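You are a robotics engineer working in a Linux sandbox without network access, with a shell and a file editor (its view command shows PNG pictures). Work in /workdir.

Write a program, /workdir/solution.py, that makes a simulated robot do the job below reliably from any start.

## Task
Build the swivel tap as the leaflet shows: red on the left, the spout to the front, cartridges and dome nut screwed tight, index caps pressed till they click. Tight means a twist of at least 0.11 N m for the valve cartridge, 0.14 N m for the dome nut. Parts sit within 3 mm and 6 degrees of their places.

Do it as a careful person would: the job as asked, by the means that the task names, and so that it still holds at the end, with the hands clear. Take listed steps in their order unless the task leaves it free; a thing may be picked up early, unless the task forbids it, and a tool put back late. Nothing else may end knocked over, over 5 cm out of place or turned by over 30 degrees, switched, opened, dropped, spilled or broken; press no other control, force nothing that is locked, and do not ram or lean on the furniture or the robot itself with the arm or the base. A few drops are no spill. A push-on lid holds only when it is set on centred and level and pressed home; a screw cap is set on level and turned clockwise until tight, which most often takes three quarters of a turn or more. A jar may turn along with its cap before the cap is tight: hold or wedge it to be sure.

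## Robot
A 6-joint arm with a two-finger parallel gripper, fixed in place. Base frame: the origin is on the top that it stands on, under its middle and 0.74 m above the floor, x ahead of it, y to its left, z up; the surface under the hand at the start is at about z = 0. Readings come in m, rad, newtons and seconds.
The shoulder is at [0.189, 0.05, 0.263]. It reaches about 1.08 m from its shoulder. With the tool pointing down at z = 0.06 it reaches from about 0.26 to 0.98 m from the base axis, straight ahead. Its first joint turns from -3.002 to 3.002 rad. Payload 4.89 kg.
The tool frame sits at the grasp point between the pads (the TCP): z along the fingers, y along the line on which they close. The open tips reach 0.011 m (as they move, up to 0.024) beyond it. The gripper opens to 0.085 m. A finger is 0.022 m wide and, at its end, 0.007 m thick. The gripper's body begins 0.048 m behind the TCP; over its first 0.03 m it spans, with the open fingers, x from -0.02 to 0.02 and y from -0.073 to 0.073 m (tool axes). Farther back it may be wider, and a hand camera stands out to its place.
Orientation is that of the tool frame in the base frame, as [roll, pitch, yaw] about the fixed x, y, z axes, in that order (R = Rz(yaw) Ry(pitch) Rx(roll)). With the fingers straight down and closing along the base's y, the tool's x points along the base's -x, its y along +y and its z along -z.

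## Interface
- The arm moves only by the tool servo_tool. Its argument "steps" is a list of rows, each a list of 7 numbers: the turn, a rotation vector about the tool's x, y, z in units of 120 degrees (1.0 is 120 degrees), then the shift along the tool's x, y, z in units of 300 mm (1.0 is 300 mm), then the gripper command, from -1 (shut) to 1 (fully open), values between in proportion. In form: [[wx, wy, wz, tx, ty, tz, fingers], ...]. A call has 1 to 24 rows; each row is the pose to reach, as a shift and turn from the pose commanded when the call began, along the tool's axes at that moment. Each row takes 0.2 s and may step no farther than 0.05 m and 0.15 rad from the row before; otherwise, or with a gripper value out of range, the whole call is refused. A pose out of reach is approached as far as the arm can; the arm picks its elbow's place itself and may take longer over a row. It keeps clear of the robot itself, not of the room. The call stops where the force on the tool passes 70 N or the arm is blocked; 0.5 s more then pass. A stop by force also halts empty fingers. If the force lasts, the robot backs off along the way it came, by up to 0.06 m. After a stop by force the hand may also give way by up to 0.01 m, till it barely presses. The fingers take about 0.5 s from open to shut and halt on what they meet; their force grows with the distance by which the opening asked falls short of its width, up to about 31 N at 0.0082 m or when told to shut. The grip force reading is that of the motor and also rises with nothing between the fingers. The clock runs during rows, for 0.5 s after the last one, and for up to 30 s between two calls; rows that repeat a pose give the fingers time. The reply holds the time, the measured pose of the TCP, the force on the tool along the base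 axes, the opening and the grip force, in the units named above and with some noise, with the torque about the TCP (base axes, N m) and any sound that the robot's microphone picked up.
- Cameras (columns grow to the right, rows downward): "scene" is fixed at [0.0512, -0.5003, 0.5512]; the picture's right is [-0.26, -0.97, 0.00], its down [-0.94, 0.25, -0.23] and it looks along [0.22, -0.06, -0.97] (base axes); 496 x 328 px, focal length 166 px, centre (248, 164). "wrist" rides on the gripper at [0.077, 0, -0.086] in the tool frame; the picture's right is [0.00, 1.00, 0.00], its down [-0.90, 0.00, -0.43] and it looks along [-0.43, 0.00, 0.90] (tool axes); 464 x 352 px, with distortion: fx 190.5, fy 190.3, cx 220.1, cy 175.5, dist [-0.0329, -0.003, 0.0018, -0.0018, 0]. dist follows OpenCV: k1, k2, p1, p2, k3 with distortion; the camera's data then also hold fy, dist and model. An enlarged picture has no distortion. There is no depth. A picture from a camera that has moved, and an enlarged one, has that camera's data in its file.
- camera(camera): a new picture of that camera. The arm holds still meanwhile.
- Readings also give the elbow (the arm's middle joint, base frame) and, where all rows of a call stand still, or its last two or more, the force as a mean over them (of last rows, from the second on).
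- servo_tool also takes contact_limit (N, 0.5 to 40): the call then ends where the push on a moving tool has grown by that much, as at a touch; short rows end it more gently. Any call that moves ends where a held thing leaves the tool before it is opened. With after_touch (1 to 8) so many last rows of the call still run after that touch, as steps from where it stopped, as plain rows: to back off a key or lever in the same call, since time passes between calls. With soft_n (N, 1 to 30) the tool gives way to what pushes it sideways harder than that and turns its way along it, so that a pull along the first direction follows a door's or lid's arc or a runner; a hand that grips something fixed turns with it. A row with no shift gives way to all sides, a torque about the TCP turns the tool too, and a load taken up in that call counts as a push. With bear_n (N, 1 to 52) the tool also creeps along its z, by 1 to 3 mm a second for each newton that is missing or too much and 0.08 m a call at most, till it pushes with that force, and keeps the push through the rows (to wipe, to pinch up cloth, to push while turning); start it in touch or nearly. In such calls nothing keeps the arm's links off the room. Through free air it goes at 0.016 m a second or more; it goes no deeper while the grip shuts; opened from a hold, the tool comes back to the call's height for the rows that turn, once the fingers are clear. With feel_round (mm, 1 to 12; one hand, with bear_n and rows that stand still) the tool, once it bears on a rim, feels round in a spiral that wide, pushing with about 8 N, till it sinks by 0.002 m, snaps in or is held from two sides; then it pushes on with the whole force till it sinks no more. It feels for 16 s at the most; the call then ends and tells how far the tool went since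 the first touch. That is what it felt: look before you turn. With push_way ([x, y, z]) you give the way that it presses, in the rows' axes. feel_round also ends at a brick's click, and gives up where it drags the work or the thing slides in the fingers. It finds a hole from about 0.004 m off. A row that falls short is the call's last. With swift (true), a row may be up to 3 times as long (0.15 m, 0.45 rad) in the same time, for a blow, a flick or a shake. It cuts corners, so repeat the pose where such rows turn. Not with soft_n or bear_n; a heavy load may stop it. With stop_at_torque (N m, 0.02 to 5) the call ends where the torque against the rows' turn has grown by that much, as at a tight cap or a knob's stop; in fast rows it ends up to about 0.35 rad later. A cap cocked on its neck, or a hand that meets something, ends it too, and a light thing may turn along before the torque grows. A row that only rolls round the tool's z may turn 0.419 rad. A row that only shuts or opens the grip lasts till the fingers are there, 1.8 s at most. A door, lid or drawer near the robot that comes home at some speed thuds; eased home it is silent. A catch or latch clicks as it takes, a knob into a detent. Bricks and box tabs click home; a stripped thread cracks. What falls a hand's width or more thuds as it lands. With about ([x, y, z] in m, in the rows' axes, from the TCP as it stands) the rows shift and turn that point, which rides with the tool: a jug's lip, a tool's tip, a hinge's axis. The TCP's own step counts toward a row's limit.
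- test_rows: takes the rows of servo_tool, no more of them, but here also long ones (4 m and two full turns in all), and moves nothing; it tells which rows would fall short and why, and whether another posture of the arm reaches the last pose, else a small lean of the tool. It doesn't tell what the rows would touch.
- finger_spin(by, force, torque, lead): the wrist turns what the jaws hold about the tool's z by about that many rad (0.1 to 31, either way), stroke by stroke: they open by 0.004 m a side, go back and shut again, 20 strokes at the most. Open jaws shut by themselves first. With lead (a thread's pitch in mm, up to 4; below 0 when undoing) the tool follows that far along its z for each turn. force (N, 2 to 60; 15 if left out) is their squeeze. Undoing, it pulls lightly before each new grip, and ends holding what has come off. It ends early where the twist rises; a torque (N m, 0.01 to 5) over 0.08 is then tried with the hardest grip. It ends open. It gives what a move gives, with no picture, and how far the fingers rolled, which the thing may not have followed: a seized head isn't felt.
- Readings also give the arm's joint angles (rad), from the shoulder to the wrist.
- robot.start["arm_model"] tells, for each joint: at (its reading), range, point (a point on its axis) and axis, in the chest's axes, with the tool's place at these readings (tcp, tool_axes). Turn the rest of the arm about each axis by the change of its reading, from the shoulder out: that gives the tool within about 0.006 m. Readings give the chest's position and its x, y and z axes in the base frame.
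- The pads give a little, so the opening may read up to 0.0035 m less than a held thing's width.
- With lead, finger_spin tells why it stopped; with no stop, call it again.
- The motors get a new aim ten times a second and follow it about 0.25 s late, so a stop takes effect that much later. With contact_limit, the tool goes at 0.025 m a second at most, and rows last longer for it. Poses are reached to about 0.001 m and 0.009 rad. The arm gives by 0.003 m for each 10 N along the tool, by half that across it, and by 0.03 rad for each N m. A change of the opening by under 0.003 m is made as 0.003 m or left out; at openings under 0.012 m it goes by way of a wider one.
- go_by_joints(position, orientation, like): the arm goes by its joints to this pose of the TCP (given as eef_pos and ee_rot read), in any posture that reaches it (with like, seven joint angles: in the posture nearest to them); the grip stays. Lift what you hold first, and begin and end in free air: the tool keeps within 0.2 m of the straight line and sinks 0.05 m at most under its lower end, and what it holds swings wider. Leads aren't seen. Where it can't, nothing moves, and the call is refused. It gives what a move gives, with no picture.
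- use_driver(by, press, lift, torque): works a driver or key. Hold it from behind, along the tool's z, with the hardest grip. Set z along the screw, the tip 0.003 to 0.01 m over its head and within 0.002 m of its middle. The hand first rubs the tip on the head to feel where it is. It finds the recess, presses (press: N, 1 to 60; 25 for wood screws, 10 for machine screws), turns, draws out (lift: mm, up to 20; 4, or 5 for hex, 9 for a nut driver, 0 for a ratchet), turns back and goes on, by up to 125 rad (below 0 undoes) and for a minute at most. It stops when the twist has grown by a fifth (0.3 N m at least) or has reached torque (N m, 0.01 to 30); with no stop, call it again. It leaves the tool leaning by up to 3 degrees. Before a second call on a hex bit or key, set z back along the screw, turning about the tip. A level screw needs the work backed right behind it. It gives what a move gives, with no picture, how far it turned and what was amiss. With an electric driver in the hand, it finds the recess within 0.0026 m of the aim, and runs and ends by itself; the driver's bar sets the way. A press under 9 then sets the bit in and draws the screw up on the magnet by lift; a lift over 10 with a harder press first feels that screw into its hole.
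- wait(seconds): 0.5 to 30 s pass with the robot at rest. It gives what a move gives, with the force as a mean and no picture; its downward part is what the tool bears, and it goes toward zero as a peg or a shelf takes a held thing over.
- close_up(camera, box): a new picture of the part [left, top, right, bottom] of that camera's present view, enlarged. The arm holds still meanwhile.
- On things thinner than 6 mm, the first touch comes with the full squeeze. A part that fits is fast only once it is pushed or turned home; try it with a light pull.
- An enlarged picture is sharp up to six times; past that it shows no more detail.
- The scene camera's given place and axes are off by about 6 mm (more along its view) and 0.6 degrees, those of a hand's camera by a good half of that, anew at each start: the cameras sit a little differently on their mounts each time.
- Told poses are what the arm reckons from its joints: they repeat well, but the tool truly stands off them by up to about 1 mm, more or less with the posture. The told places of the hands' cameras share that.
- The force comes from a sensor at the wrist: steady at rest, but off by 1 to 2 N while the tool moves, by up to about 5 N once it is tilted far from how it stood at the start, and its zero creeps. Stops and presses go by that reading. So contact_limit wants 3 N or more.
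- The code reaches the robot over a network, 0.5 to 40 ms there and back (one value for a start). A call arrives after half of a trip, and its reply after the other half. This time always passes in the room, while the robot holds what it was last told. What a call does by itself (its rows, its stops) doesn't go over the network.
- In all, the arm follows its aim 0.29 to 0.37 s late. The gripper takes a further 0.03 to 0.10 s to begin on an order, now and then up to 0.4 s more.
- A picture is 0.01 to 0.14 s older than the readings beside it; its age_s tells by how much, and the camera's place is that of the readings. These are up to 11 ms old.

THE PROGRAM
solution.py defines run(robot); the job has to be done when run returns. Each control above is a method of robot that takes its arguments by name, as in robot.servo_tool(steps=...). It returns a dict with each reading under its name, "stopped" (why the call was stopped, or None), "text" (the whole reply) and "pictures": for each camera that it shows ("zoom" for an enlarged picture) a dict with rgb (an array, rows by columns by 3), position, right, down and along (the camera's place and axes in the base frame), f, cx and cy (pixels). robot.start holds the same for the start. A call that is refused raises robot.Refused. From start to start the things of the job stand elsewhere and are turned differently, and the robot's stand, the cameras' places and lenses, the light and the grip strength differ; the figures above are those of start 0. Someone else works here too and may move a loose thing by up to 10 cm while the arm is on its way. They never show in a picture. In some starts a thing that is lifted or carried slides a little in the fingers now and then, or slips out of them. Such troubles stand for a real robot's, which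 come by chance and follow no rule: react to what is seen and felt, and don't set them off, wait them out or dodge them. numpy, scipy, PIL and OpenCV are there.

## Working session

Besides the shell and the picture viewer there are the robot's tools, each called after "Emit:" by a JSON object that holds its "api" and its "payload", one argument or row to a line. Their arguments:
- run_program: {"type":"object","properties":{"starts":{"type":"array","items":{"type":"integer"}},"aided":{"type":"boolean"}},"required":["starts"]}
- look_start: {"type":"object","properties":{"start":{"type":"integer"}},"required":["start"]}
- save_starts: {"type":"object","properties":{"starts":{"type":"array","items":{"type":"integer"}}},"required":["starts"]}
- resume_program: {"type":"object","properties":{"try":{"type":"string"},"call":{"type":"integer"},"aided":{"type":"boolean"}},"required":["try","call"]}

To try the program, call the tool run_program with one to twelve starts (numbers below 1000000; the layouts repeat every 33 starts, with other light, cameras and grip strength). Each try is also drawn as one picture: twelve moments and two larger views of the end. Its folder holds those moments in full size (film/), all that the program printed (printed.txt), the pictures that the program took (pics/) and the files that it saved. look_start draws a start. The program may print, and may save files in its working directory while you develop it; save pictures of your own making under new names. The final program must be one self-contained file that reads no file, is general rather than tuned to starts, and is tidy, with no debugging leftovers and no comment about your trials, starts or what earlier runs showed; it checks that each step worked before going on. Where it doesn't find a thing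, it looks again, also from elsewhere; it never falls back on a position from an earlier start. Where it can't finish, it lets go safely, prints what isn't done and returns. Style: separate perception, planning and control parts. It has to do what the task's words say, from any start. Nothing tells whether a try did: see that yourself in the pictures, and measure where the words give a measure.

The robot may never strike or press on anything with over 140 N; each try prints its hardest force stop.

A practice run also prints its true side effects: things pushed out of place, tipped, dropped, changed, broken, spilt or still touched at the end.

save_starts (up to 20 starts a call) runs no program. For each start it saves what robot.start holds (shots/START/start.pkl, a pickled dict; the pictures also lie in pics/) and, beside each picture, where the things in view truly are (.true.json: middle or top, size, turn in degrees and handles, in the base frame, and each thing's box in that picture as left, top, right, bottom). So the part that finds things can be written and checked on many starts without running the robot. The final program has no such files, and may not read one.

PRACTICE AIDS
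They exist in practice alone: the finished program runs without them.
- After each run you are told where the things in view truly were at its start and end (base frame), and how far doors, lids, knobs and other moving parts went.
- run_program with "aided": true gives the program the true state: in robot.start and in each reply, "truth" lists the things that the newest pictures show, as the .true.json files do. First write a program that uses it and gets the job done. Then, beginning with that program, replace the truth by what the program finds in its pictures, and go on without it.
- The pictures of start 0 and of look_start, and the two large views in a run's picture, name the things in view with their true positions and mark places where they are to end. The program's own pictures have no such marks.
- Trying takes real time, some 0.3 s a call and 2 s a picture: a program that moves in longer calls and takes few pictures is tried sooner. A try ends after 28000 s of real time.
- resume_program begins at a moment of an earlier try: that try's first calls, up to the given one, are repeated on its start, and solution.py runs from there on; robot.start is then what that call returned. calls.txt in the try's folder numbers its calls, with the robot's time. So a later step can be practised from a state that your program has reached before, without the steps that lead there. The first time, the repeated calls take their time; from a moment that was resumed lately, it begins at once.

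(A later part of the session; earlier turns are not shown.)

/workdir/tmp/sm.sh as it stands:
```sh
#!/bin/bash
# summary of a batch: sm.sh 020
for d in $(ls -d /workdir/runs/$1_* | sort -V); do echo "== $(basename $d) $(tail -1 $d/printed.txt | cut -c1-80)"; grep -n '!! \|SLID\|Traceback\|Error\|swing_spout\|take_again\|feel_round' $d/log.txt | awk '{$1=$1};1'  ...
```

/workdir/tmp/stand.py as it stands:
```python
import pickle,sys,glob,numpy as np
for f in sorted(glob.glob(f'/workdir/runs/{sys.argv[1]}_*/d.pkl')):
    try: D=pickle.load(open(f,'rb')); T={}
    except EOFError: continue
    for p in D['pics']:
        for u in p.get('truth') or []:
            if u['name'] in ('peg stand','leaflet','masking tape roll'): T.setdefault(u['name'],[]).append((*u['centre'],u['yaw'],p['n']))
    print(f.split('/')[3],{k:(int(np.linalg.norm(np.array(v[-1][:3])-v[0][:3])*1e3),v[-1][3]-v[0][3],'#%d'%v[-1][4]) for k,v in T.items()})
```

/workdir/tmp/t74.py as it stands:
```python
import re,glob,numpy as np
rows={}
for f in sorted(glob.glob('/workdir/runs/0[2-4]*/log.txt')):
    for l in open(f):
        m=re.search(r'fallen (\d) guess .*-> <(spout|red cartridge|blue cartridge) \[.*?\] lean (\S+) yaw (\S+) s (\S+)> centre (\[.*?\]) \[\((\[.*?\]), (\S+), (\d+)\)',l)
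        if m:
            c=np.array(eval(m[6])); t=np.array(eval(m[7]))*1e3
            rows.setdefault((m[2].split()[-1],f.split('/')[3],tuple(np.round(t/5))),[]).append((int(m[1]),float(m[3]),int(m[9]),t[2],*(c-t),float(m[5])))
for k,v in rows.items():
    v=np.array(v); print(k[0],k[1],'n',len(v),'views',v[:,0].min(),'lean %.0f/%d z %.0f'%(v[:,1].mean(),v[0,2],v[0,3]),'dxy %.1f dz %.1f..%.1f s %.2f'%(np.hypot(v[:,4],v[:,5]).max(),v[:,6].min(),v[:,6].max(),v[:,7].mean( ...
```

Emit:
{"api": "run_program", "payload": {
  "starts": [107,112,113,118,99,100],
  "aided": true
}}

```text
start 107: the program ran to its end; ended at 1323 s after 601 calls; force stops 0; side effects: none; picture: runs/046_start107/film.png
truly, at the start (base frame, m): base ring middle [0.97, -0.119, 0.005], turned -158.0 degrees; valve shroud middle [0.346, -0.001, 0.015], turned -112.0 degrees; fluted handle middle [0.583, 0.13, 0.012], turned 39.0 degrees; base ring middle [0.453, -0.169, 0.005], turned -151.0 degrees; valve shroud middle [0.45, 0.089, 0.015], turned 66.0 degrees; fluted handle middle [0.235, -0.136, 0.012], turned -158.0 degrees; bearing ring middle [0.55, 0.054, 0.005], turned -146.0 degrees; swivel spout middle [0.973, -0.037, 0.015], turned 39.0 degrees; valve cartridge middle [0.826, 0.041, 0.041], turned 2.0 degrees; dome nut middle [0.778, -0.096, 0.01], turned 53.0 degrees
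truly, at the end (base frame, m): base ring middle [0.626, -0.081, 0.063], turned -39.0 degrees; valve shroud middle [0.626, -0.082, 0.083], turned -97.0 degrees; fluted handle middle [0.474, -0.081, 0.111], turned 54.0 degrees; base ring middle [0.475, -0.081, 0.063], turned 90.0 degrees; valve shroud middle [0.475, -0.082, 0.083], turned 51.0 degrees; fluted handle middle [0.626, -0.082, 0.111], turned -128.0 degrees; bearing ring middle [0.55, -0.082, 0.063], turned -131.0 degrees; swivel spout middle [0.551, -0.144, 0.096], turned 1.0 degrees; index cap middle [0.474, -0.082, 0.13], turned 61.0 degrees; index cap middle [0.626, -0.082, 0.13], turned 19.0 degrees; dome nut middle [0.55, -0.082, 0.115], turned 115.0 degrees; leaflet middle [0.58, 0.294, 0.133], turned 0.0 degrees
calls 601 t 1323.0 cpu 137

start 112: the program ran to its end; ended at 1094 s after 501 calls; force stops 0; side effects: none; picture: runs/046_start112/film.png
truly, at the start (base frame, m): base ring middle [0.352, 0.111, 0.005], turned 8.0 degrees; valve shroud middle [0.726, -0.172, 0.015], turned -82.0 degrees; fluted handle middle [0.533, -0.256, 0.012], turned -88.0 degrees; base ring middle [0.656, 0.083, 0.005], turned -102.0 degrees; valve shroud middle [0.382, -0.153, 0.015], turned -23.0 degrees; fluted handle middle [0.386, -0.236, 0.012], turned -120.0 degrees; bearing ring middle [0.816, -0.055, 0.005], turned 128.0 degrees; swivel spout middle [0.185, -0.157, 0.032], turned -13.0 degrees; valve cartridge middle [0.22, -0.214, 0.041], turned 163.0 degrees; index cap middle [0.579, -0.172, 0.006], turned 179.0 degrees; valve cartridge middle [0.272, -0.23, 0.041], turned 163.0 degrees; index cap middle [0.535, -0.198, 0.006], turned 149.0 degrees; dome nut middle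 [0.391, 0.006, 0.01], turned 163.0 degrees; leaflet middle [0.547, -0.447, 0.133], turned 178.0 degrees
truly, at the end (base frame, m): base ring middle [0.626, -0.068, 0.063], turned 24.0 degrees; valve shroud middle [0.626, -0.068, 0.083], turned -67.0 degrees; fluted handle middle [0.474, -0.068, 0.111], turned -73.0 degrees; base ring middle [0.475, -0.068, 0.063], turned -134.0 degrees; valve shroud middle [0.474, -0.067, 0.083], turned -68.0 degrees; fluted handle middle [0.626, -0.068, 0.111], turned 45.0 degrees; bearing ring middle [0.551, -0.068, 0.063], turned 112.0 degrees; swivel spout middle [0.549, -0.006, 0.096], turned -179.0 degrees; index cap middle [0.626, -0.068, 0.13], turned -162.0 degrees; index cap middle [0.474, -0.068, 0.13], turned 149.0 degrees; dome nut middle [0.55, -0.068, 0.115], turned 173.0 degrees; leaflet middle [0.547, -0.447, 0.133], turned 178.0 degrees
red cap: the fingers did not close on the red cap as they should.
calls 501 t 1093.6 cpu 63

start 113: the program ran to its end; ended at 1314 s after 637 calls; force stops 0; side effects: none; picture: runs/046_start113/film.png
truly, at the start (base frame, m): base ring middle [0.423, -0.433, 0.005], turned 24.0 degrees; valve shroud middle [0.758, -0.195, 0.015], turned 26.0 degrees; fluted handle middle [0.749, -0.406, 0.012], turned 14.0 degrees; base ring middle [0.579, -0.358, 0.005], turned 56.0 degrees; valve shroud middle [0.358, -0.255, 0.015], turned -74.0 degrees; fluted handle middle [0.784, -0.317, 0.012], turned 125.0 degrees; bearing ring middle [0.549, -0.135, 0.005], turned 153.0 degrees; swivel spout middle [0.151, -0.376, 0.032], turned -1.0 degrees; valve cartridge middle [0.254, -0.394, 0.041], turned -166.0 degrees; index cap middle [0.502, -0.292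, 0.006], turned -133.0 degrees; valve cartridge middle [0.307, -0.381, 0.041], turned -166.0 degrees; index cap middle [0.395, -0.329, 0.006], turned 141.0 degrees; dome nut middle [0.288, -0.186, 0.01], turned 179.0 degrees; leaflet middle [0.541, -0.596, 0.133], turned 178.0 degrees; peg stand middle [0.234, -0.399, 0.027], turned -166.0 degrees
truly, at the end (base frame, m): base ring middle [0.473, -0.218, 0.063], turned 34.0 degrees; valve shroud middle [0.626, -0.219, 0.083], turned 26.0 degrees; fluted handle middle [0.626, -0.218, 0.111], turned -15.0 degrees; base ring middle [0.626, -0.218, 0.063], turned 73.0 degrees; valve shroud middle [0.473, -0.218, 0.083], turned -89.0 degrees; fluted handle middle [0.474, -0.218, 0.111], turned 5.0 degrees; bearing ring middle [0.55, -0.219, 0.063], turned -162.0 degrees; swivel spout middle [0.549, -0.156, 0.096], turned -179.0 degrees; index cap middle [0.626, -0.218, 0.13], turned -150.0 degrees; index cap middle [0.474, -0.218, 0.13], turned -53.0 degrees; dome nut middle [0.55, -0.218, 0.115], turned -157.0 degrees; leaflet middle [0.541, -0.596, 0.133], turned 178.0 degrees
red cap: it does not show in the hand.
blue cap: a guarded move ended early: stopped in row 5: the held thing left the tool; the commanded pose is now the measured one.
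calls 637 t 1313.5 cpu 83

start 118: the program ran to its end; ended at 994 s after 431 calls; force stops 0; side effects: none; picture: runs/046_start118/film.png
truly, at the start (base frame, m): base ring middle [0.812, -0.298, 0.005], turned -88.0 degrees; valve shroud middle [0.4, -0.026, 0.015], turned -16.0 degrees; fluted handle middle [0.474, -0.221, 0.012], turned 177.0 degrees; base ring middle [0.582, 0.027, 0.005], turned 74.0 degrees; valve shroud middle [0.683, 0.042, 0.015], turned 98.0 degrees; fluted handle middle [0.65, -0.256, 0.012], turned -86.0 degrees; bearing ring middle [0.358, -0.102, 0.005], turned 98.0 degrees; swivel spout middle [0.952, -0.006, 0.025], turned 98.0 degrees; valve cartridge middle [0.883, 0.061, 0.041], turned 8.0 degrees; index cap middle [0.636, -0.036, 0.006], turned 121.0 degrees; valve cartridge middle [0.829, 0.054, 0.041], turned 8.0 degrees; index cap middle [0.748, 0.01, 0.006], turned 27.0 degrees; dome nut middle [0.935, -0.133, 0.01], turned 139.0 degrees; leaflet middle [0.602, 0.272, 0.133], turned 3.0 degrees
truly, at the end (base frame, m): base ring middle [0.524, -0.131, 0.063], turned -134.0 degrees; valve shroud middle [0.523, -0.132, 0.083], turned -16.0 degrees; fluted handle middle [0.524, -0.132, 0.111], turned -124.0 degrees; base ring middle [0.676, -0.131, 0.063], turned 59.0 degrees; valve shroud middle [0.676, -0.131, 0.083], turned 69.0 degrees; fluted handle middle [0.676, -0.131, 0.111], turned -87.0 degrees; bearing ring middle [0.6, -0.132, 0.063], turned 112.0 degrees; swivel spout middle [0.6, -0.194, 0.096], turned 1.0 degrees; index cap middle [0.523, -0.132, 0.13], turned 167.0 degrees; index cap middle [0.675, -0.131, 0.13], turned 12.0 degrees; dome nut middle [0.599, -0.131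, 0.115], turned 146.0 degrees
calls 431 t 994.0 cpu 58

start 99: the program ran to its end; ended at 1337 s after 779 calls; force stops 0; side effects: none; picture: runs/046_start99/film.png
truly, at the start (base frame, m): base ring middle [0.237, -0.647, 0.005], turned 29.0 degrees; valve shroud middle [0.479, -0.86, 0.015], turned -99.0 degrees; fluted handle middle [0.459, -0.671, 0.012], turned -44.0 degrees; base ring middle [0.389, -0.449, 0.005], turned 71.0 degrees; valve shroud middle [0.139, -0.383, 0.015], turned 55.0 degrees; fluted handle middle [0.329, -0.754, 0.012], turned -54.0 degrees; bearing ring middle [0.493, -0.775, 0.005], turned 110.0 degrees; swivel spout middle [-0.006, -0.365, 0.048], turned 149.0 degrees; valve cartridge middle [0.012, -0.481, 0.041], turned 129.0 degrees; index cap middle [0.205, -0.591, 0.006], turned 172.0 degrees; valve cartridge middle [0.046, -0.524, 0.041], turned 129.0 degrees; index cap middle [0.167, -0.617, 0.006], turned 118.0 degrees; dome nut middle [0.136, -0.289, 0.01], turned -78.0 degrees; peg stand middle [0.0, -0.465, 0.027], turned 129.0 degrees
truly, at the end (base frame, m): base ring middle [0.251, -0.49, 0.063], turned 30.0 degrees; valve shroud middle [0.251, -0.49, 0.083], turned -132.0 degrees; fluted handle middle [0.252, -0.49, 0.111], turned -59.0 degrees; base ring middle [0.359, -0.597, 0.063], turned 71.0 degrees; valve shroud middle [0.359, -0.598, 0.083], turned 68.0 degrees; fluted handle middle [0.359, -0.597, 0.111], turned 81.0 degrees; bearing ring middle [0.305, -0.544, 0.063], turned 117.0 degrees; swivel spout middle [0.35, -0.5, 0.096], turned 134.0 degrees; index cap middle [0.359, -0.597, 0.13], turned 96.0 degrees; index cap middle [0.252, -0.489, 0.13], turned 115.0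 degrees; dome nut middle [0.305, -0.543, 0.115], turned -38.0 degrees; leaflet middle [0.02, -0.777, 0.133], turned 135.0 degrees; peg stand middle [-0.001, -0.466, 0.027], turned 129.0 degrees
shroud: a guarded move ended early: stopped in row 5: the held thing left the tool; the commanded pose is now the measured one.
spout: a free move ended early: stopped in row 10: the held thing left the tool; the commanded pose is now the measured one.
spout: a free move ended early: stopped in row 7: the held thing left the tool; the commanded pose is now the measured one.
calls 779 t 1337.5 cpu 115

start 100: the program ran to its end; ended at 1170 s after 573 calls; force stops 0; side effects: none; picture: runs/046_start100/film.png
truly, at the start (base frame, m): base ring middle [0.366, -0.001, 0.005], turned 94.0 degrees; valve shroud middle [0.683, 0.018, 0.015], turned 44.0 degrees; fluted handle middle [0.651, -0.279, 0.012], turned -154.0 degrees; base ring middle [0.569, -0.311, 0.005], turned 130.0 degrees; valve shroud middle [0.481, -0.319, 0.015], turned -100.0 degrees; fluted handle middle [0.743, -0.289, 0.012], turned 139.0 degrees; bearing ring middle [0.775, 0.023, 0.005], turned -28.0 degrees; swivel spout middle [0.213, -0.238, 0.048], turned -155.0 degrees; valve cartridge middle [0.32, -0.287, 0.041], turned -175.0 degrees; index cap middle [0.55, -0.224, 0.006], turned -136.0 degrees; valve cartridge middle [0.374, -0.282, 0.041], turned -175.0 degrees; index cap middle [0.422, -0.201, 0.006], turned 87.0 degrees; dome nut middle [0.355, -0.129, 0.01], turned -21.0 degrees; leaflet middle [0.512, -0.484, 0.133], turned 175.0 degrees; peg stand middle [0.3, -0.289, 0.027], turned -175.0 degrees
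truly, at the end (base frame, m): base ring middle [0.524, -0.118, 0.063], turned 90.0 degrees; valve shroud middle [0.676, -0.118, 0.083], turned 29.0 degrees; fluted handle middle [0.524, -0.118, 0.111], turned -154.0 degrees; base ring middle [0.676, -0.118, 0.063], turned 130.0 degrees; valve shroud middle [0.524, -0.119, 0.083], turned -73.0 degrees; fluted handle middle [0.676, -0.118, 0.111], turned 139.0 degrees; bearing ring middle [0.6, -0.119, 0.063], turned 76.0 degrees; swivel spout middle [0.6, -0.056, 0.096], turned 180.0 degrees; index cap middle [0.676, -0.118, 0.13], turned -121.0 degrees; index cap middle [0.524, -0.118, 0.13], turned 163.0 degrees; dome nut middle [0.6, -0.118, 0.114], turned -8.0 degrees; leaflet middle [0.512, -0.484, 0.133], turned 175.0 degrees
base ring: it does not go on.
bearing ring: the fingers did not close on the bearing ring as they should.
spout: a guarded move ended early: stopped in row 4: the held thing left the tool; the commanded pose is now the measured one.
calls 573 t 1170.4 cpu 100
```

```bash
cd /workdir/tmp; ./sm.sh 046 12; python3 stand.py 046; python3 t74.py 046 2>&1 | tail -30
```

```text
== 046_start99 calls 779 t 1337.5 cpu 115
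176: held #166 blue cartridge  lean 1.5 s 0.84> moved [-3.0, -0.0, 1.4] SLID
179: held #169 blue cartridge  lean 1.8 s 0.83> moved [-0.1, 0.3, 0.1] SLID
182: held #172 blue cartridge  lean 1.2 s 0.84> moved [0.1, 0.1, 0.6] SLID
184: held #174 blue cartridge  lean 0.4 s 0.93> moved [3.6, -0.1, -2.0] SLID
185: #175 266s servo_ 4 {'bear_n': 10, 'feel_round': 4} [251.6, -487.5, 107.3] F [-1.1, -0.2, 0.7] w 22.0 38.5 the tool went since the first touch: [0
318: !! pick a guarded move ended early: stopped in row 5: the held thing left the tool; the commanded pose is now the measured one
502: !! go a free move ended early: stopped in row 10: the held thing left the tool; the commanded pose is now the measured one
638: !! go a free move ended early: stopped in row 7: the held thing left the tool; the commanded pose is now the measured one
== 046_start100 calls 573 t 1170.4 cpu 100
183: held #156 base ring  lean 0.2 s 0.95> moved [-0.3, 0.0, -3.3] SLID
191: held #164 base ring  lean 0.3 s 0.76> moved [0.2, 0.0, -0.4] SLID
193: held #166 base ring  lean 0.9 s 0.77> moved [-0.5, 0.2, 0.4] SLID
194: #167 414s servo_ 4 {'bear_n': 10, 'feel_round': 4} [523.4, -118.4, 83.9] F [8.1, 5.9, 8.0] w 46.0 40.0 the tool went since the first touch: [0.0,
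197: held #170 base ring  lean 1.2 s 0.79> moved [-0.1, -0.0, -0.1] SLID
198: !! set_on it does not go on
285: !! grasp the fingers did not close on the bearing ring as they should
448: !! pick a guarded move ended early: stopped in row 4: the held thing left the tool; the commanded pose is now the measured one
== 046_start107 calls 601 t 1323.0 cpu 137
443: swing_spout <spout [549.8, -81.4, 67.0] lean 0.0 s 0.66>
== 046_start112 calls 501 t 1093.6 cpu 63
519: !! grasp the fingers did not close on the red cap as they should
== 046_start113 calls 637 t 1313.5 cpu 83
324: held #257 spout  lean 0.3 s 0.90> moved [1.6, -0.1, 2.1] SLID
502: held #391 red cap  lean 0.2 s 0.34> moved [-0.6, -0.3, -1.8] SLID
503: !! line_up it does not show in the hand
676: !! pick a guarded move ended early: stopped in row 5: the held thing left the tool; the commanded pose is now the measured one
== 046_start118 calls 431 t 994.0 cpu 58
360: swing_spout <spout [600.2, -132.1, 67.0] lean 0.0 s 0.64>
046_start100 {'leaflet': (0, 0.0, '#567'), 'peg stand': (1, 0.0, '#567'), 'masking tape roll': (0, 0.0, '#396')}
046_start107 {'leaflet': (0, 0.0, '#595'), 'peg stand': (0, 0.0, '#598'), 'masking tape roll': (0, 0.0, '#278')}
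046_start112 {'leaflet': (0, 0.0, '#495'), 'peg stand': (1, 0.0, '#495'), 'masking tape roll': (0, 0.0, '#320')}
046_start113 {'leaflet': (0, 0.0, '#634'), 'peg stand': (0, 0.0, '#631'), 'masking tape roll': (0, 0.0, '#568')}
046_start118 {'leaflet': (0, 0.0, '#425'), 'peg stand': (0, 0.0, '#425'), 'masking tape roll': (0, 0.0, '#342')}
046_start99 {'peg stand': (1, 0.0, '#773'), 'leaflet': (0, 0.0, '#776'), 'masking tape roll': (0, 0.0, '#569')}
cartridge 031_start73 n 1 views 3.0 lean 100/99 z 10 dxy 1.7 dz 0.9..0.9 s 0.80
spout 031_start73 n 3 views 3.0 lean 61/49 z 26 dxy 5.5 dz -3.5..-1.6 s 0.54
spout 031_start75 n 1 views 3.0 lean 22/16 z 35 dxy 1.1 dz -2.9..-2.9 s 0.64
cartridge 031_start78 n 1 views 3.0 lean 0/0 z 35 dxy 0.4 dz -0.5..-0.5 s 0.70
cartridge 032_start68 n 2 views 3.0 lean 1/0 z 53 dxy 0.7 dz -3.9..-2.9 s 0.65
cartridge 032_start71 n 1 views 3.0 lean 0/0 z 53 dxy 1.1 dz -1.9..-1.9 s 0.72
cartridge 032_start71 n 1 views 3.0 lean 0/0 z 35 dxy 0.6 dz -0.1..-0.1 s 0.63
cartridge 032_start73 n 18 views 3.0 lean 101/99 z 10 dxy 1.3 dz 0.4..2.1 s 0.78
cartridge 032_start76 n 2 views 3.0 lean 99/99 z 28 dxy 0.3 dz -1.5..-0.5 s 0.82
cartridge 032_start76 n 1 views 3.0 lean 99/99 z 10 dxy 1.1 dz 1.1..1.1 s 0.83
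spout 032_start76 n 2 views 3.0 lean 90/90 z 14 dxy 2.8 dz -0.2..-0.1 s 0.68
cartridge 032_start78 n 2 views 3.0 lean 99/99 z 10 dxy 0.4 dz 1.1..1.2 s 0.81
cartridge 032_start78 n 1 views 3.0 lean 100/99 z 10 dxy 0.2 dz 0.9..0.9 s 0.82
cartridge 042_start47 n 1 views 3.0 lean 0/0 z 35 dxy 1.0 dz -0.5..-0.5 s 0.64
spout 042_start50 n 18 views 3.0 lean 31/26 z 48 dxy 3.8 dz -5.2..-2.5 s 0.66
cartridge 042_start52 n 1 views 3.0 lean 0/0 z 35 dxy 0.8 dz -0.5..-0.5 s 0.64
spout 042_start52 n 1 views 3.0 lean 12/8 z 25 dxy 0.8 dz -4.4..-4.4 s 0.64
spout 043_start50 n 1 views 3.0 lean 31/26 z 48 dxy 3.5 dz -4.1..-4.1 s 0.67
spout 043_start50 n 1 views 3.0 lean 10/8 z 25 dxy 1.6 dz -3.3..-3.3 s 0.64
spout 045_start74 n 6 views 2.0 lean 92/92 z 15 dxy 4.9 dz 5.4..7.7 s 0.70
spout 045_start74 n 1 views 3.0 lean 90/90 z 15 dxy 3.3 dz 0.4..0.4 s 0.69
spout 045_start77 n 2 views 3.0 lean 90/90 z 15 dxy 3.0 dz 1.1..1.5 s 0.69
spout 045_start77 n 1 views 2.0 lean 97/90 z 14 dxy 3.5 dz 0.8..0.8 s 0.68
spout 045_start77 n 1 views 3.0 lean 11/8 z 25 dxy 0.4 dz -3.6..-3.6 s 0.62
spout 046_start100 n 1 views 3.0 lean 5/1 z 48 dxy 2.3 dz -4.4..-4.4 s 0.63
spout 046_start107 n 2 views 3.0 lean 90/92 z 15 dxy 3.3 dz 1.4..1.5 s 0.69
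spout 046_start107 n 1 views 3.0 lean 90/90 z 15 dxy 3.1 dz 1.6..1.6 s 0.69
spout 046_start99 n 2 views 3.0 lean 89/90 z 15 dxy 2.1 dz -1.2..-0.9 s 0.70
spout 046_start99 n 1 views 3.0 lean 94/90 z 14 dxy 2.8 dz -0.3..-0.3 s 0.69
spout 046_start99 n 1 views 3.0 lean 11/8 z 25 dxy 0.9 dz -3.5..-3.5 s 0.67
```

```bash
cd /workdir/runs; sed -n 168,250p 046_start100/log.txt | cut -c1-220
```

```text
          close #143 <base ring [365.0, -0.6, 0.0] lean 0.0 yaw 0.0 s 0.69> -> <base ring [365.4, -0.4, 0.0] lean 0.0 yaw 0.0 s 0.99> truth [0.366, -0.001, 0.005] 94.0 0
      #144 365s servo_ 2  [365.9, 0.4, 116.5] F [0.1, 0.2, -0.4] w 61.2 0.1 
      #145 366s servo_ 2  [365.8, -0.7, 116.8] F [0.1, -0.3, -0.3] w 61.2 0.1 
      #146 367s servo_ 2  [364.8, -0.2, 116.4] F [0.1, -0.2, -0.5] w 61.2 0.1 
      #147 368s servo_ 2  [365.8, -0.6, 116.4] F [-0.3, 0.1, -0.5] w 61.2 0.1 
      #148 369s servo_ 2  [365.8, -0.5, 116.4] F [-0.4, -0.2, -0.7] w 61.2 0.1 
      #149 373s servo_ 11 {'contact_limit': 6} [365.2, -0.2, 33.3] F [0.4, 0.3, -0.4] w 61.2 0.1 
      #150 374s servo_ 4 {'contact_limit': 6} [365.5, -0.1, 23.7] F [0.0, -0.1, -0.5] w 61.2 0.0 
      #151 376s servo_ 1  [365.5, -0.1, 23.3] F [0.6, 0.1, -0.4] w 46.4 41.7 
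      #152 378s servo_ 5 {'contact_limit': 15} [365.2, -0.3, 62.8] F [-0.2, 0.2, -1.4] w 46.4 41.9 
      #153 380s servo_ 6  [365.6, -0.1, 116.6] F [-0.5, -0.1, -1.3] w 46.4 41.7 
    set_on <base ring [523.8, -118.2, 58.0] lean 0.0 yaw 90.2 s 1.00>
      #155 383s servo_ 12  [524.5, -118.5, 174.6] F [-0.2, 0.4, -1.0] w 46.0 40.0 
      go #155  -> <opt 0.01 [523.8, -118.2, 175.0] > 0.0s
      line_up <base ring [523.8, -118.2, 58.0] lean 0.0 yaw 90.2 s 1.00>
          held #156 <base ring [524.5, -118.4, 151.6] lean 0.2 yaw -14.8 s 1.00> -> <base ring [524.8, -118.6, 154.9] lean 0.2 yaw -14.8 s 0.95> moved [-0.3, 0.0, -3.3] SLID
      #157 384s servo_ 4 {'contact_limit': 6} [524.0, -118.3, 155.4] F [0.2, -0.2, -0.7] w 46.0 40.2 
      #158 386s servo_ 2  [523.9, -118.2, 155.4] F [0.2, -0.1, -0.5] w 46.0 39.8 
      #159 387s servo_ 2  [523.0, -118.3, 155.0] F [0.2, -0.5, -0.7] w 46.0 39.8 
      #160 388s servo_ 2  [524.0, -118.2, 156.1] F [-0.1, 0.2, -0.8] w 46.0 39.5 
      #161 389s servo_ 2  [523.0, -118.2, 155.0] F [0.4, -0.3, -1.0] w 46.0 39.5 
      #162 394s servo_ 24 {'contact_limit': 6} [522.9, -118.0, 84.6] F [0.0, -0.4, -0.4] w 46.0 40.0 
      #163 395s servo_ 2 {'contact_limit': 6} [523.0, -117.9, 84.0] F [0.1, -0.2, 0.8] w 46.0 39.9 stopped in row 2: the force on the tool changed by as much as was asked; the commanded pose now lies on the row's line, a
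          held #164 <base ring [523.3, -118.0, 64.3] lean 0.2 yaw -14.8 s 1.00> -> <base ring [523.1, -117.8, 64.8] lean 0.3 yaw -14.8 s 0.76> moved [0.2, 0.0, -0.4] SLID
      #165 397s servo_ 2 {'contact_limit': 14} [523.4, -118.1, 83.8] F [-3.0, 1.5, 12.9] w 46.0 39.4 
          held #166 <base ring [523.7, -118.1, 64.6] lean 0.6 yaw -14.8 s 1.00> -> <base ring [524.1, -118.2, 64.2] lean 0.9 yaw -14.8 s 0.77> moved [-0.5, 0.2, 0.4] SLID
      #167 414s servo_ 4 {'bear_n': 10, 'feel_round': 4} [523.4, -118.4, 83.9] F [8.1, 5.9, 8.0] w 46.0 40.0 the tool went since the first touch: [0.0, -0.0002, 0.0001] 
      #168 415s servo_ 1  [523.4, -118.3, 83.9] F [8.5, 2.4, 3.4] w 46.0 39.8 
      #169 416s servo_ 2 {'contact_limit': 12} [523.5, -118.4, 84.0] F [0.3, 0.4, 0.9] w 46.0 39.9 stopped in row 2: the force on the tool changed by as much as was asked; the commanded pose now lies on the row's line, a
          held #170 <base ring [523.5, -118.3, 64.4] lean 1.3 yaw -14.3 s 1.00> -> <base ring [523.6, -118.3, 64.5] lean 1.2 yaw -14.3 s 0.79> moved [-0.1, -0.0, -0.1] SLID
    !! set_on it does not go on
    recover <base ring [523.8, -118.2, 58.0] lean 0.0 yaw 90.2 s 1.00>
      let_go
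      #171 421s servo_ 11 {'contact_limit': 20} [523.1, -118.1, 170.9] F [0.7, 0.0, -0.7] w 46.0 38.6 
        set_down
      #173 424s servo_ 12  [499.0, 32.0, 113.9] F [0.5, 0.2, -0.7] w 46.0 39.0 
          go #173  -> <opt 0.00 [499.0, 31.6, 114.5] > 0.3s
      #174 428s servo_ 10 {'contact_limit': 5} [498.9, 31.4, 38.8] F [0.2, -0.3, -0.5] w 46.0 38.8 
      #175 430s servo_ 24 {'contact_limit': 4} [499.3, 31.5, 21.9] F [0.1, -0.3, -0.2] w 46.0 39.0 stopped in row 11: the force on the tool changed by as much as was asked; the commanded pose now lies on the row's line, 
      #176 432s servo_ 1  [499.3, 31.5, 21.9] F [0.2, 0.1, -0.6] w 60.7 0.1 
      #177 434s servo_ 8  [498.6, 31.4, 114.2] F [0.2, 0.0, -1.1] w 60.7 0.0 
      #178 435s servo_ 1  [498.6, 31.4, 114.2] F [0.1, 0.0, -0.9] w 68.9 0.0 
      #179 437s servo_ 7  [499.0, 31.5, 200.0] F [0.5, 0.1, -1.2] w 68.9 0.0 
      look_on_station <base ring [523.8, -118.2, 58.0] lean 0.0 yaw 90.2 s 1.00>
      #181 440s servo_ 10  [580.1, -150.4, 172.4] F [0.5, 0.0, -0.2] w 68.9 0.1 
        go #181  -> <opt 0.08 [579.4, -150.3, 172.0] > 0.0s
      survey 
      #184 443s servo_ 10  [684.5, -66.9, 323.9] F [0.1, -0.5, -1.1] w 68.9 0.1 
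        go #184  -> <opt 0.06 [684.8, -67.1, 324.0] > 0.0s
      #187 448s servo_ 21  [884.0, -79.7, 323.1] F [-0.2, 0.1, -0.6] w 68.9 0.1 
        go #187  -> <opt 0.14 [883.7, -79.6, 324.0] > 0.0s
      #190 450s servo_ 10  [867.4, -270.6, 323.7] F [0.1, 0.8, -0.3] w 68.9 0.1 
        go #190  -> <opt 0.14 [867.6, -270.8, 324.0] > 0.0s
      #193 454s servo_ 12  [567.9, -270.6, 323.5] F [0.5, 0.0, -0.4] w 68.9 0.1 
        go #193  -> <opt 0.13 [567.6, -271.6, 324.0] > 0.0s
      #196 459s servo_ 21  [361.5, -310.5, 323.4] F [0.3, -0.5, -0.5] w 68.9 0.1 
        go #196  -> <opt 0.15 [361.9, -311.4, 324.0] > 0.0s
      #199 461s servo_ 9  [388.5, -139.1, 308.4] F [0.2, -0.7, -0.5] w 68.9 0.0 
        go #199  -> <opt 0.43 [388.9, -139.3, 307.9] > 0.0s
        <dome nut [354.1, -128.8, 0.0] lean 0.0 yaw 0.0 s 0.85>
        <spout [239.7, -294.1, 18.0] lean 0.0 yaw 115.5 s 0.83>
        <shroud [480.7, -319.0, 0.0] lean 0.0 yaw 0.0 s 0.77>
        <base ring [499.8, 30.9, 0.0] lean 0.0 yaw 0.0 s 0.73>
        <bearing ring [774.9, 22.6, 0.0] lean 0.0 yaw 0.0 s 0.68>
        <shroud [683.2, 18.2, 0.0] lean 0.0 yaw 0.0 s 0.66>
        <red cap [549.8, -223.8, 0.0] lean 0.0 yaw 0.0 s 0.65>
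        <blue cap [422.5, -200.7, 0.0] lean 0.0 yaw 0.0 s 0.59>
        <handle [743.0, -289.2, 0.0] lean 0.0 yaw 0.0 s 0.56>
        <handle [651.0, -279.3, 0.0] lean 0.0 yaw 0.0 s 0.46>
    make_room <base ring [523.8, -118.2, 58.0] lean 0.0 yaw 90.2 s 1.00>
    fetch base ring
      pick <base ring [499.8, 30.9, 0.0] lean 0.0 yaw 0.0 s 0.73>
        grasp <base ring [499.8, 30.9, 0.0] lean 0.0 yaw 0.0 s 0.73>
      #202 478s servo_ 12  [499.4, 31.1, 116.6] F [-0.1, -0.1, -0.2] w 68.9 0.1 
          go #202  -> <opt 0.00 [499.8, 30.9, 116.5] <grip fit 61.0 tilt 0>> 0.0s
      #203 479s servo_ 1  [499.4, 31.1, 116.5] F [0.0, 0.2, -0.3] w 60.7 0.0 
          close #204 <base ring [499.8, 30.9, 0.0] lean 0.0 yaw 0.0 s 0.73> -> <base ring [500.0, 31.1, 0.0] lean 0.0 yaw 0.0 s 0.99> truth [0.5, 0.031, 0.005] 90.0 0
      #205 480s servo_ 2  [499.4, 31.2, 116.5] F [0.2, -0.1, -0.3] w 60.7 0.0 
      #206 481s servo_ 2  [500.3, 31.0, 116.7] F [0.1, -0.3, -0.7] w 60.7 0.1 
      #207 485s servo_ 11 {'contact_limit': 6} [500.3, 31.3, 33.2] F [0.5, 0.1, -0.2] w 60.7 0.0 
      #208 487s servo_ 4 {'contact_limit': 6} [500.3, 31.4, 22.8] F [0.3, 0.0, -0.4] w 60.7 0.0 
      #209 488s servo_ 1  [500.2, 31.4, 22.8] F [0.4, -0.4, -0.1] w 47.5 41.8 
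      #210 490s servo_ 5 {'contact_limit': 15} [500.2, 31.4, 63.3] F [0.4, 0.1, -1.2] w 47.5 42.0 
```

```bash
cd /workdir/runs; sed -n 486,560p 046_start113/log.txt | cut -c1-200
```

```text
      #377 906s servo_ 2  [499.2, -342.5, 119.3] F [0.5, -1.3, 0.1] w 32.8 0.1 
      #378 908s servo_ 2  [499.3, -341.2, 119.5] F [0.6, -1.1, 0.8] w 32.8 0.1 
      #379 909s servo_ 2  [499.0, -342.3, 119.4] F [0.7, -1.3, 0.1] w 32.8 0.1 
      #380 913s servo_ 11 {'contact_limit': 6} [499.4, -342.2, 35.7] F [0.8, -1.6, 0.5] w 32.8 0.0 
      #381 914s servo_ 2  [499.5, -342.3, 35.7] F [0.8, -1.9, 0.4] w 32.8 0.0 
      #382 915s servo_ 2  [498.7, -341.5, 36.6] F [0.8, -1.9, 0.3] w 32.8 0.0 
      #383 916s servo_ 2  [498.6, -341.6, 36.6] F [0.7, -1.8, 0.2] w 32.8 0.1 
      #384 917s servo_ 2  [499.2, -342.4, 35.6] F [0.9, -1.1, 0.1] w 32.8 0.0 
      #385 918s servo_ 4 {'contact_limit': 6} [499.3, -342.5, 25.5] F [0.7, -1.5, 0.6] w 32.8 0.0 
      #386 920s servo_ 1  [499.3, -342.5, 25.5] F [0.6, -1.5, 0.7] w 18.4 40.8 
      #387 922s servo_ 5 {'contact_limit': 15} [499.3, -342.0, 65.2] F [1.0, -0.7, -0.3] w 18.4 40.6 
      #388 924s servo_ 6  [499.5, -342.4, 119.1] F [-0.4, -1.2, -0.7] w 14.0 34.4 
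    set_on <red cap [625.1, -218.2, 123.0] lean 0.0 yaw 90.0 s 1.00>
      #390 926s servo_ 9  [624.8, -218.2, 178.3] F [0.5, -1.2, 0.6] w 13.7 34.9 
      go #390  -> <opt 0.02 [625.1, -218.2, 178.1] > 0.0s
      line_up <red cap [625.1, -218.2, 123.0] lean 0.0 yaw 90.0 s 1.00>
          held #391 <red cap [624.8, -218.1, 152.2] lean 0.2 yaw 14.9 s 1.00> -> <red cap [625.2, -218.6, 154.0] lean 0.2 yaw 14.9 s 0.34> moved [-0.6, -0.3, -1.8] SLID
      !! line_up it does not show in the hand
    !! set_on it does not show in the hand
    recover <red cap [625.1, -218.2, 123.0] lean 0.0 yaw 90.0 s 1.00>
      let_go
        set_down
      #393 930s servo_ 11  [748.5, -218.0, 121.2] F [0.6, -1.4, 0.5] w 13.7 34.7 
          go #393  -> <opt 0.01 [749.1, -218.3, 121.1] > 0.3s
      #394 934s servo_ 10 {'contact_limit': 5} [749.4, -217.9, 46.0] F [0.3, -1.4, 0.8] w 13.7 34.7 
      #395 937s servo_ 24 {'contact_limit': 4} [749.1, -217.9, 23.1] F [0.9, -1.3, 1.2] w 13.7 34.8 stopped in row 14: the force on the tool changed by as much as was asked; the commanded pose now lie
      #396 938s servo_ 1  [749.1, -217.9, 23.2] F [0.7, -0.8, 0.7] w 33.5 0.1 
      #397 940s servo_ 8  [748.9, -217.7, 121.0] F [0.4, -1.2, -0.2] w 33.5 0.1 
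      #398 941s servo_ 1  [748.9, -217.7, 121.0] F [0.6, -1.6, -0.2] w 41.8 0.1 
      #399 943s servo_ 7  [748.7, -217.6, 199.9] F [0.6, -1.2, -0.1] w 41.8 0.1 
      survey 
      #401 946s servo_ 9  [623.9, -180.9, 323.8] F [1.2, -1.4, 0.9] w 41.8 0.1 
        go #401  -> <opt 0.05 [624.1, -180.7, 324.0] > 0.0s
      #404 950s servo_ 17  [846.1, -190.3, 324.3] F [-0.1, -1.8, 1.0] w 41.8 0.0 
        go #404  -> <opt 0.13 [846.5, -191.0, 324.0] > 0.0s
      #407 954s servo_ 12  [816.4, -372.4, 324.2] F [-0.1, -1.4, 0.1] w 41.8 0.0 
        go #407  -> <opt 0.09 [816.5, -372.0, 324.0] > 0.0s
      #410 957s servo_ 12  [514.2, -355.6, 323.1] F [0.2, -1.2, -0.2] w 41.8 0.1 
        go #410  -> <opt 0.12 [514.3, -355.2, 324.0] > 0.0s
      #413 960s servo_ 12  [216.6, -371.7, 323.2] F [0.7, -1.5, 0.3] w 41.8 0.2 
        go #413  -> <opt 0.15 [216.5, -371.8, 324.0] > 0.0s
      #416 964s servo_ 17  [278.8, -255.0, 307.5] F [-0.3, -2.2, 1.6] w 41.8 0.0 
        go #416  -> <opt 0.44 [278.6, -254.7, 307.9] > 0.0s
        <blue cap [393.9, -328.8, 0.0] lean 0.0 yaw 0.0 s 0.64>
        <red cap [752.1, -216.5, 0.0] lean 0.0 yaw 0.0 s 0.47>
    make_room <red cap [625.1, -218.2, 123.0] lean 0.0 yaw 90.0 s 1.00>
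    fetch red cap
      pick <red cap [752.1, -216.5, 0.0] lean 0.0 yaw 0.0 s 0.47>
        grasp <red cap [752.1, -216.5, 0.0] lean 0.0 yaw 0.0 s 0.47>
      #419 972s servo_ 19  [751.9, -215.1, 117.9] F [1.1, -1.6, 1.2] w 41.8 0.1 
          go #419  -> <opt 0.00 [752.1, -216.5, 119.1] <grip fit 33.0 tilt 0>> 0.0s
      #420 973s servo_ 1  [751.9, -215.2, 117.9] F [0.9, -1.5, 1.2] w 33.5 0.0 
          close #421 <red cap [752.1, -216.5, 0.0] lean 0.0 yaw 0.0 s 0.47> -> <red cap [750.1, -217.7, 0.0] lean 0.0 yaw 0.0 s 0.34> truth [0.751, -0.216, 0.009] 141.0 90
          look_from_sides <red cap [752.1, -216.5, 0.0] lean 0.0 yaw 0.0 s 0.47> 
      #423 975s servo_ 7  [797.0, -261.7, 170.5] F [0.6, -1.7, 1.1] w 33.5 0.0 
            go #423  -> <opt 0.03 [797.5, -261.9, 170.5] > 0.0s
      #426 978s servo_ 8  [759.4, -224.0, 182.1] F [0.4, -1.8, -0.2] w 33.5 0.0 
            go #426  -> <opt 0.65 [759.5, -223.8, 182.3] > 0.0s
      #429 983s servo_ 24  [755.3, -206.5, 182.1] F [0.5, -1.7, 1.1] w 33.5 0.0 
            go #429  -> <opt 0.70 [754.8, -206.5, 182.3] > 0.0s
          fallen 3 guess <red cap [752.1, -216.5, 0.0] lean 0.0 yaw 0.0 s 0.47> -> <red cap [746.2, -220.6, 9.1] lean 88.5 yaw 137.7 s 0.87> centre [750.6, -215.8, 9.3] [([0.751, -0.216, 0.009], 141.0
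      #432 988s servo_ 14  [758.3, -207.4, 121.2] F [-0.5, -1.4, -0.4] w 33.5 0.0 
          go #432  -> <opt 3.14 [758.2, -207.4, 121.1] <grip stand 33.0 tilt 53>> 0.0s
      #433 989s servo_ 1  [758.3, -207.4, 121.2] F [-0.5, -1.1, -0.3] w 33.5 0.1 
      #434 990s servo_ 2  [758.2, -207.4, 121.1] F [-0.4, -1.4, -1.3] w 33.5 0.0 
      #435 994s servo_ 11 {'contact_limit': 6} [757.9, -207.3, 37.1] F [0.0, -0.8, -0.9] w 33.5 0.0 
      #436 996s servo_ 4 {'contact_limit': 6} [758.0, -207.5, 27.3] F [-0.4, -1.1, -0.4] w 33.5 0.0 
      #437 997s servo_ 1  [758.0, -207.4, 27.3] F [-0.5, -1.0, -0.2] w 18.0 40.9 
      #438 999s servo_ 5 {'contact_limit': 15} [757.9, -207.2, 66.9] F [0.3, -0.7, -1.6] w 18.0 40.8 
      #439 1001s servo_ 6  [757.8, -207.5, 121.2] F [-0.2, -1.1, -1.1] w 18.0 40.9 
      set_down
      #441 1006s servo_ 21  [742.1, -163.8, 122.7] F [0.3, -1.3, -1.4] w 18.0 41.2 
        go #441  -> <opt 0.03 [742.0, -164.2, 123.0] > 0.3s
      #442 1010s servo_ 10 {'contact_limit': 5} [742.1, -163.6, 48.0] F [0.8, -1.4, -0.8] w 18.0 40.8 
      #443 1013s servo_ 24 {'contact_limit': 4} [742.0, -163.4, 28.5] F [0.8, -2.7, -0.6] w 18.0 40.9 stopped in row 13: the force on the tool changed by as much as was asked; the commanded pose now l
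```

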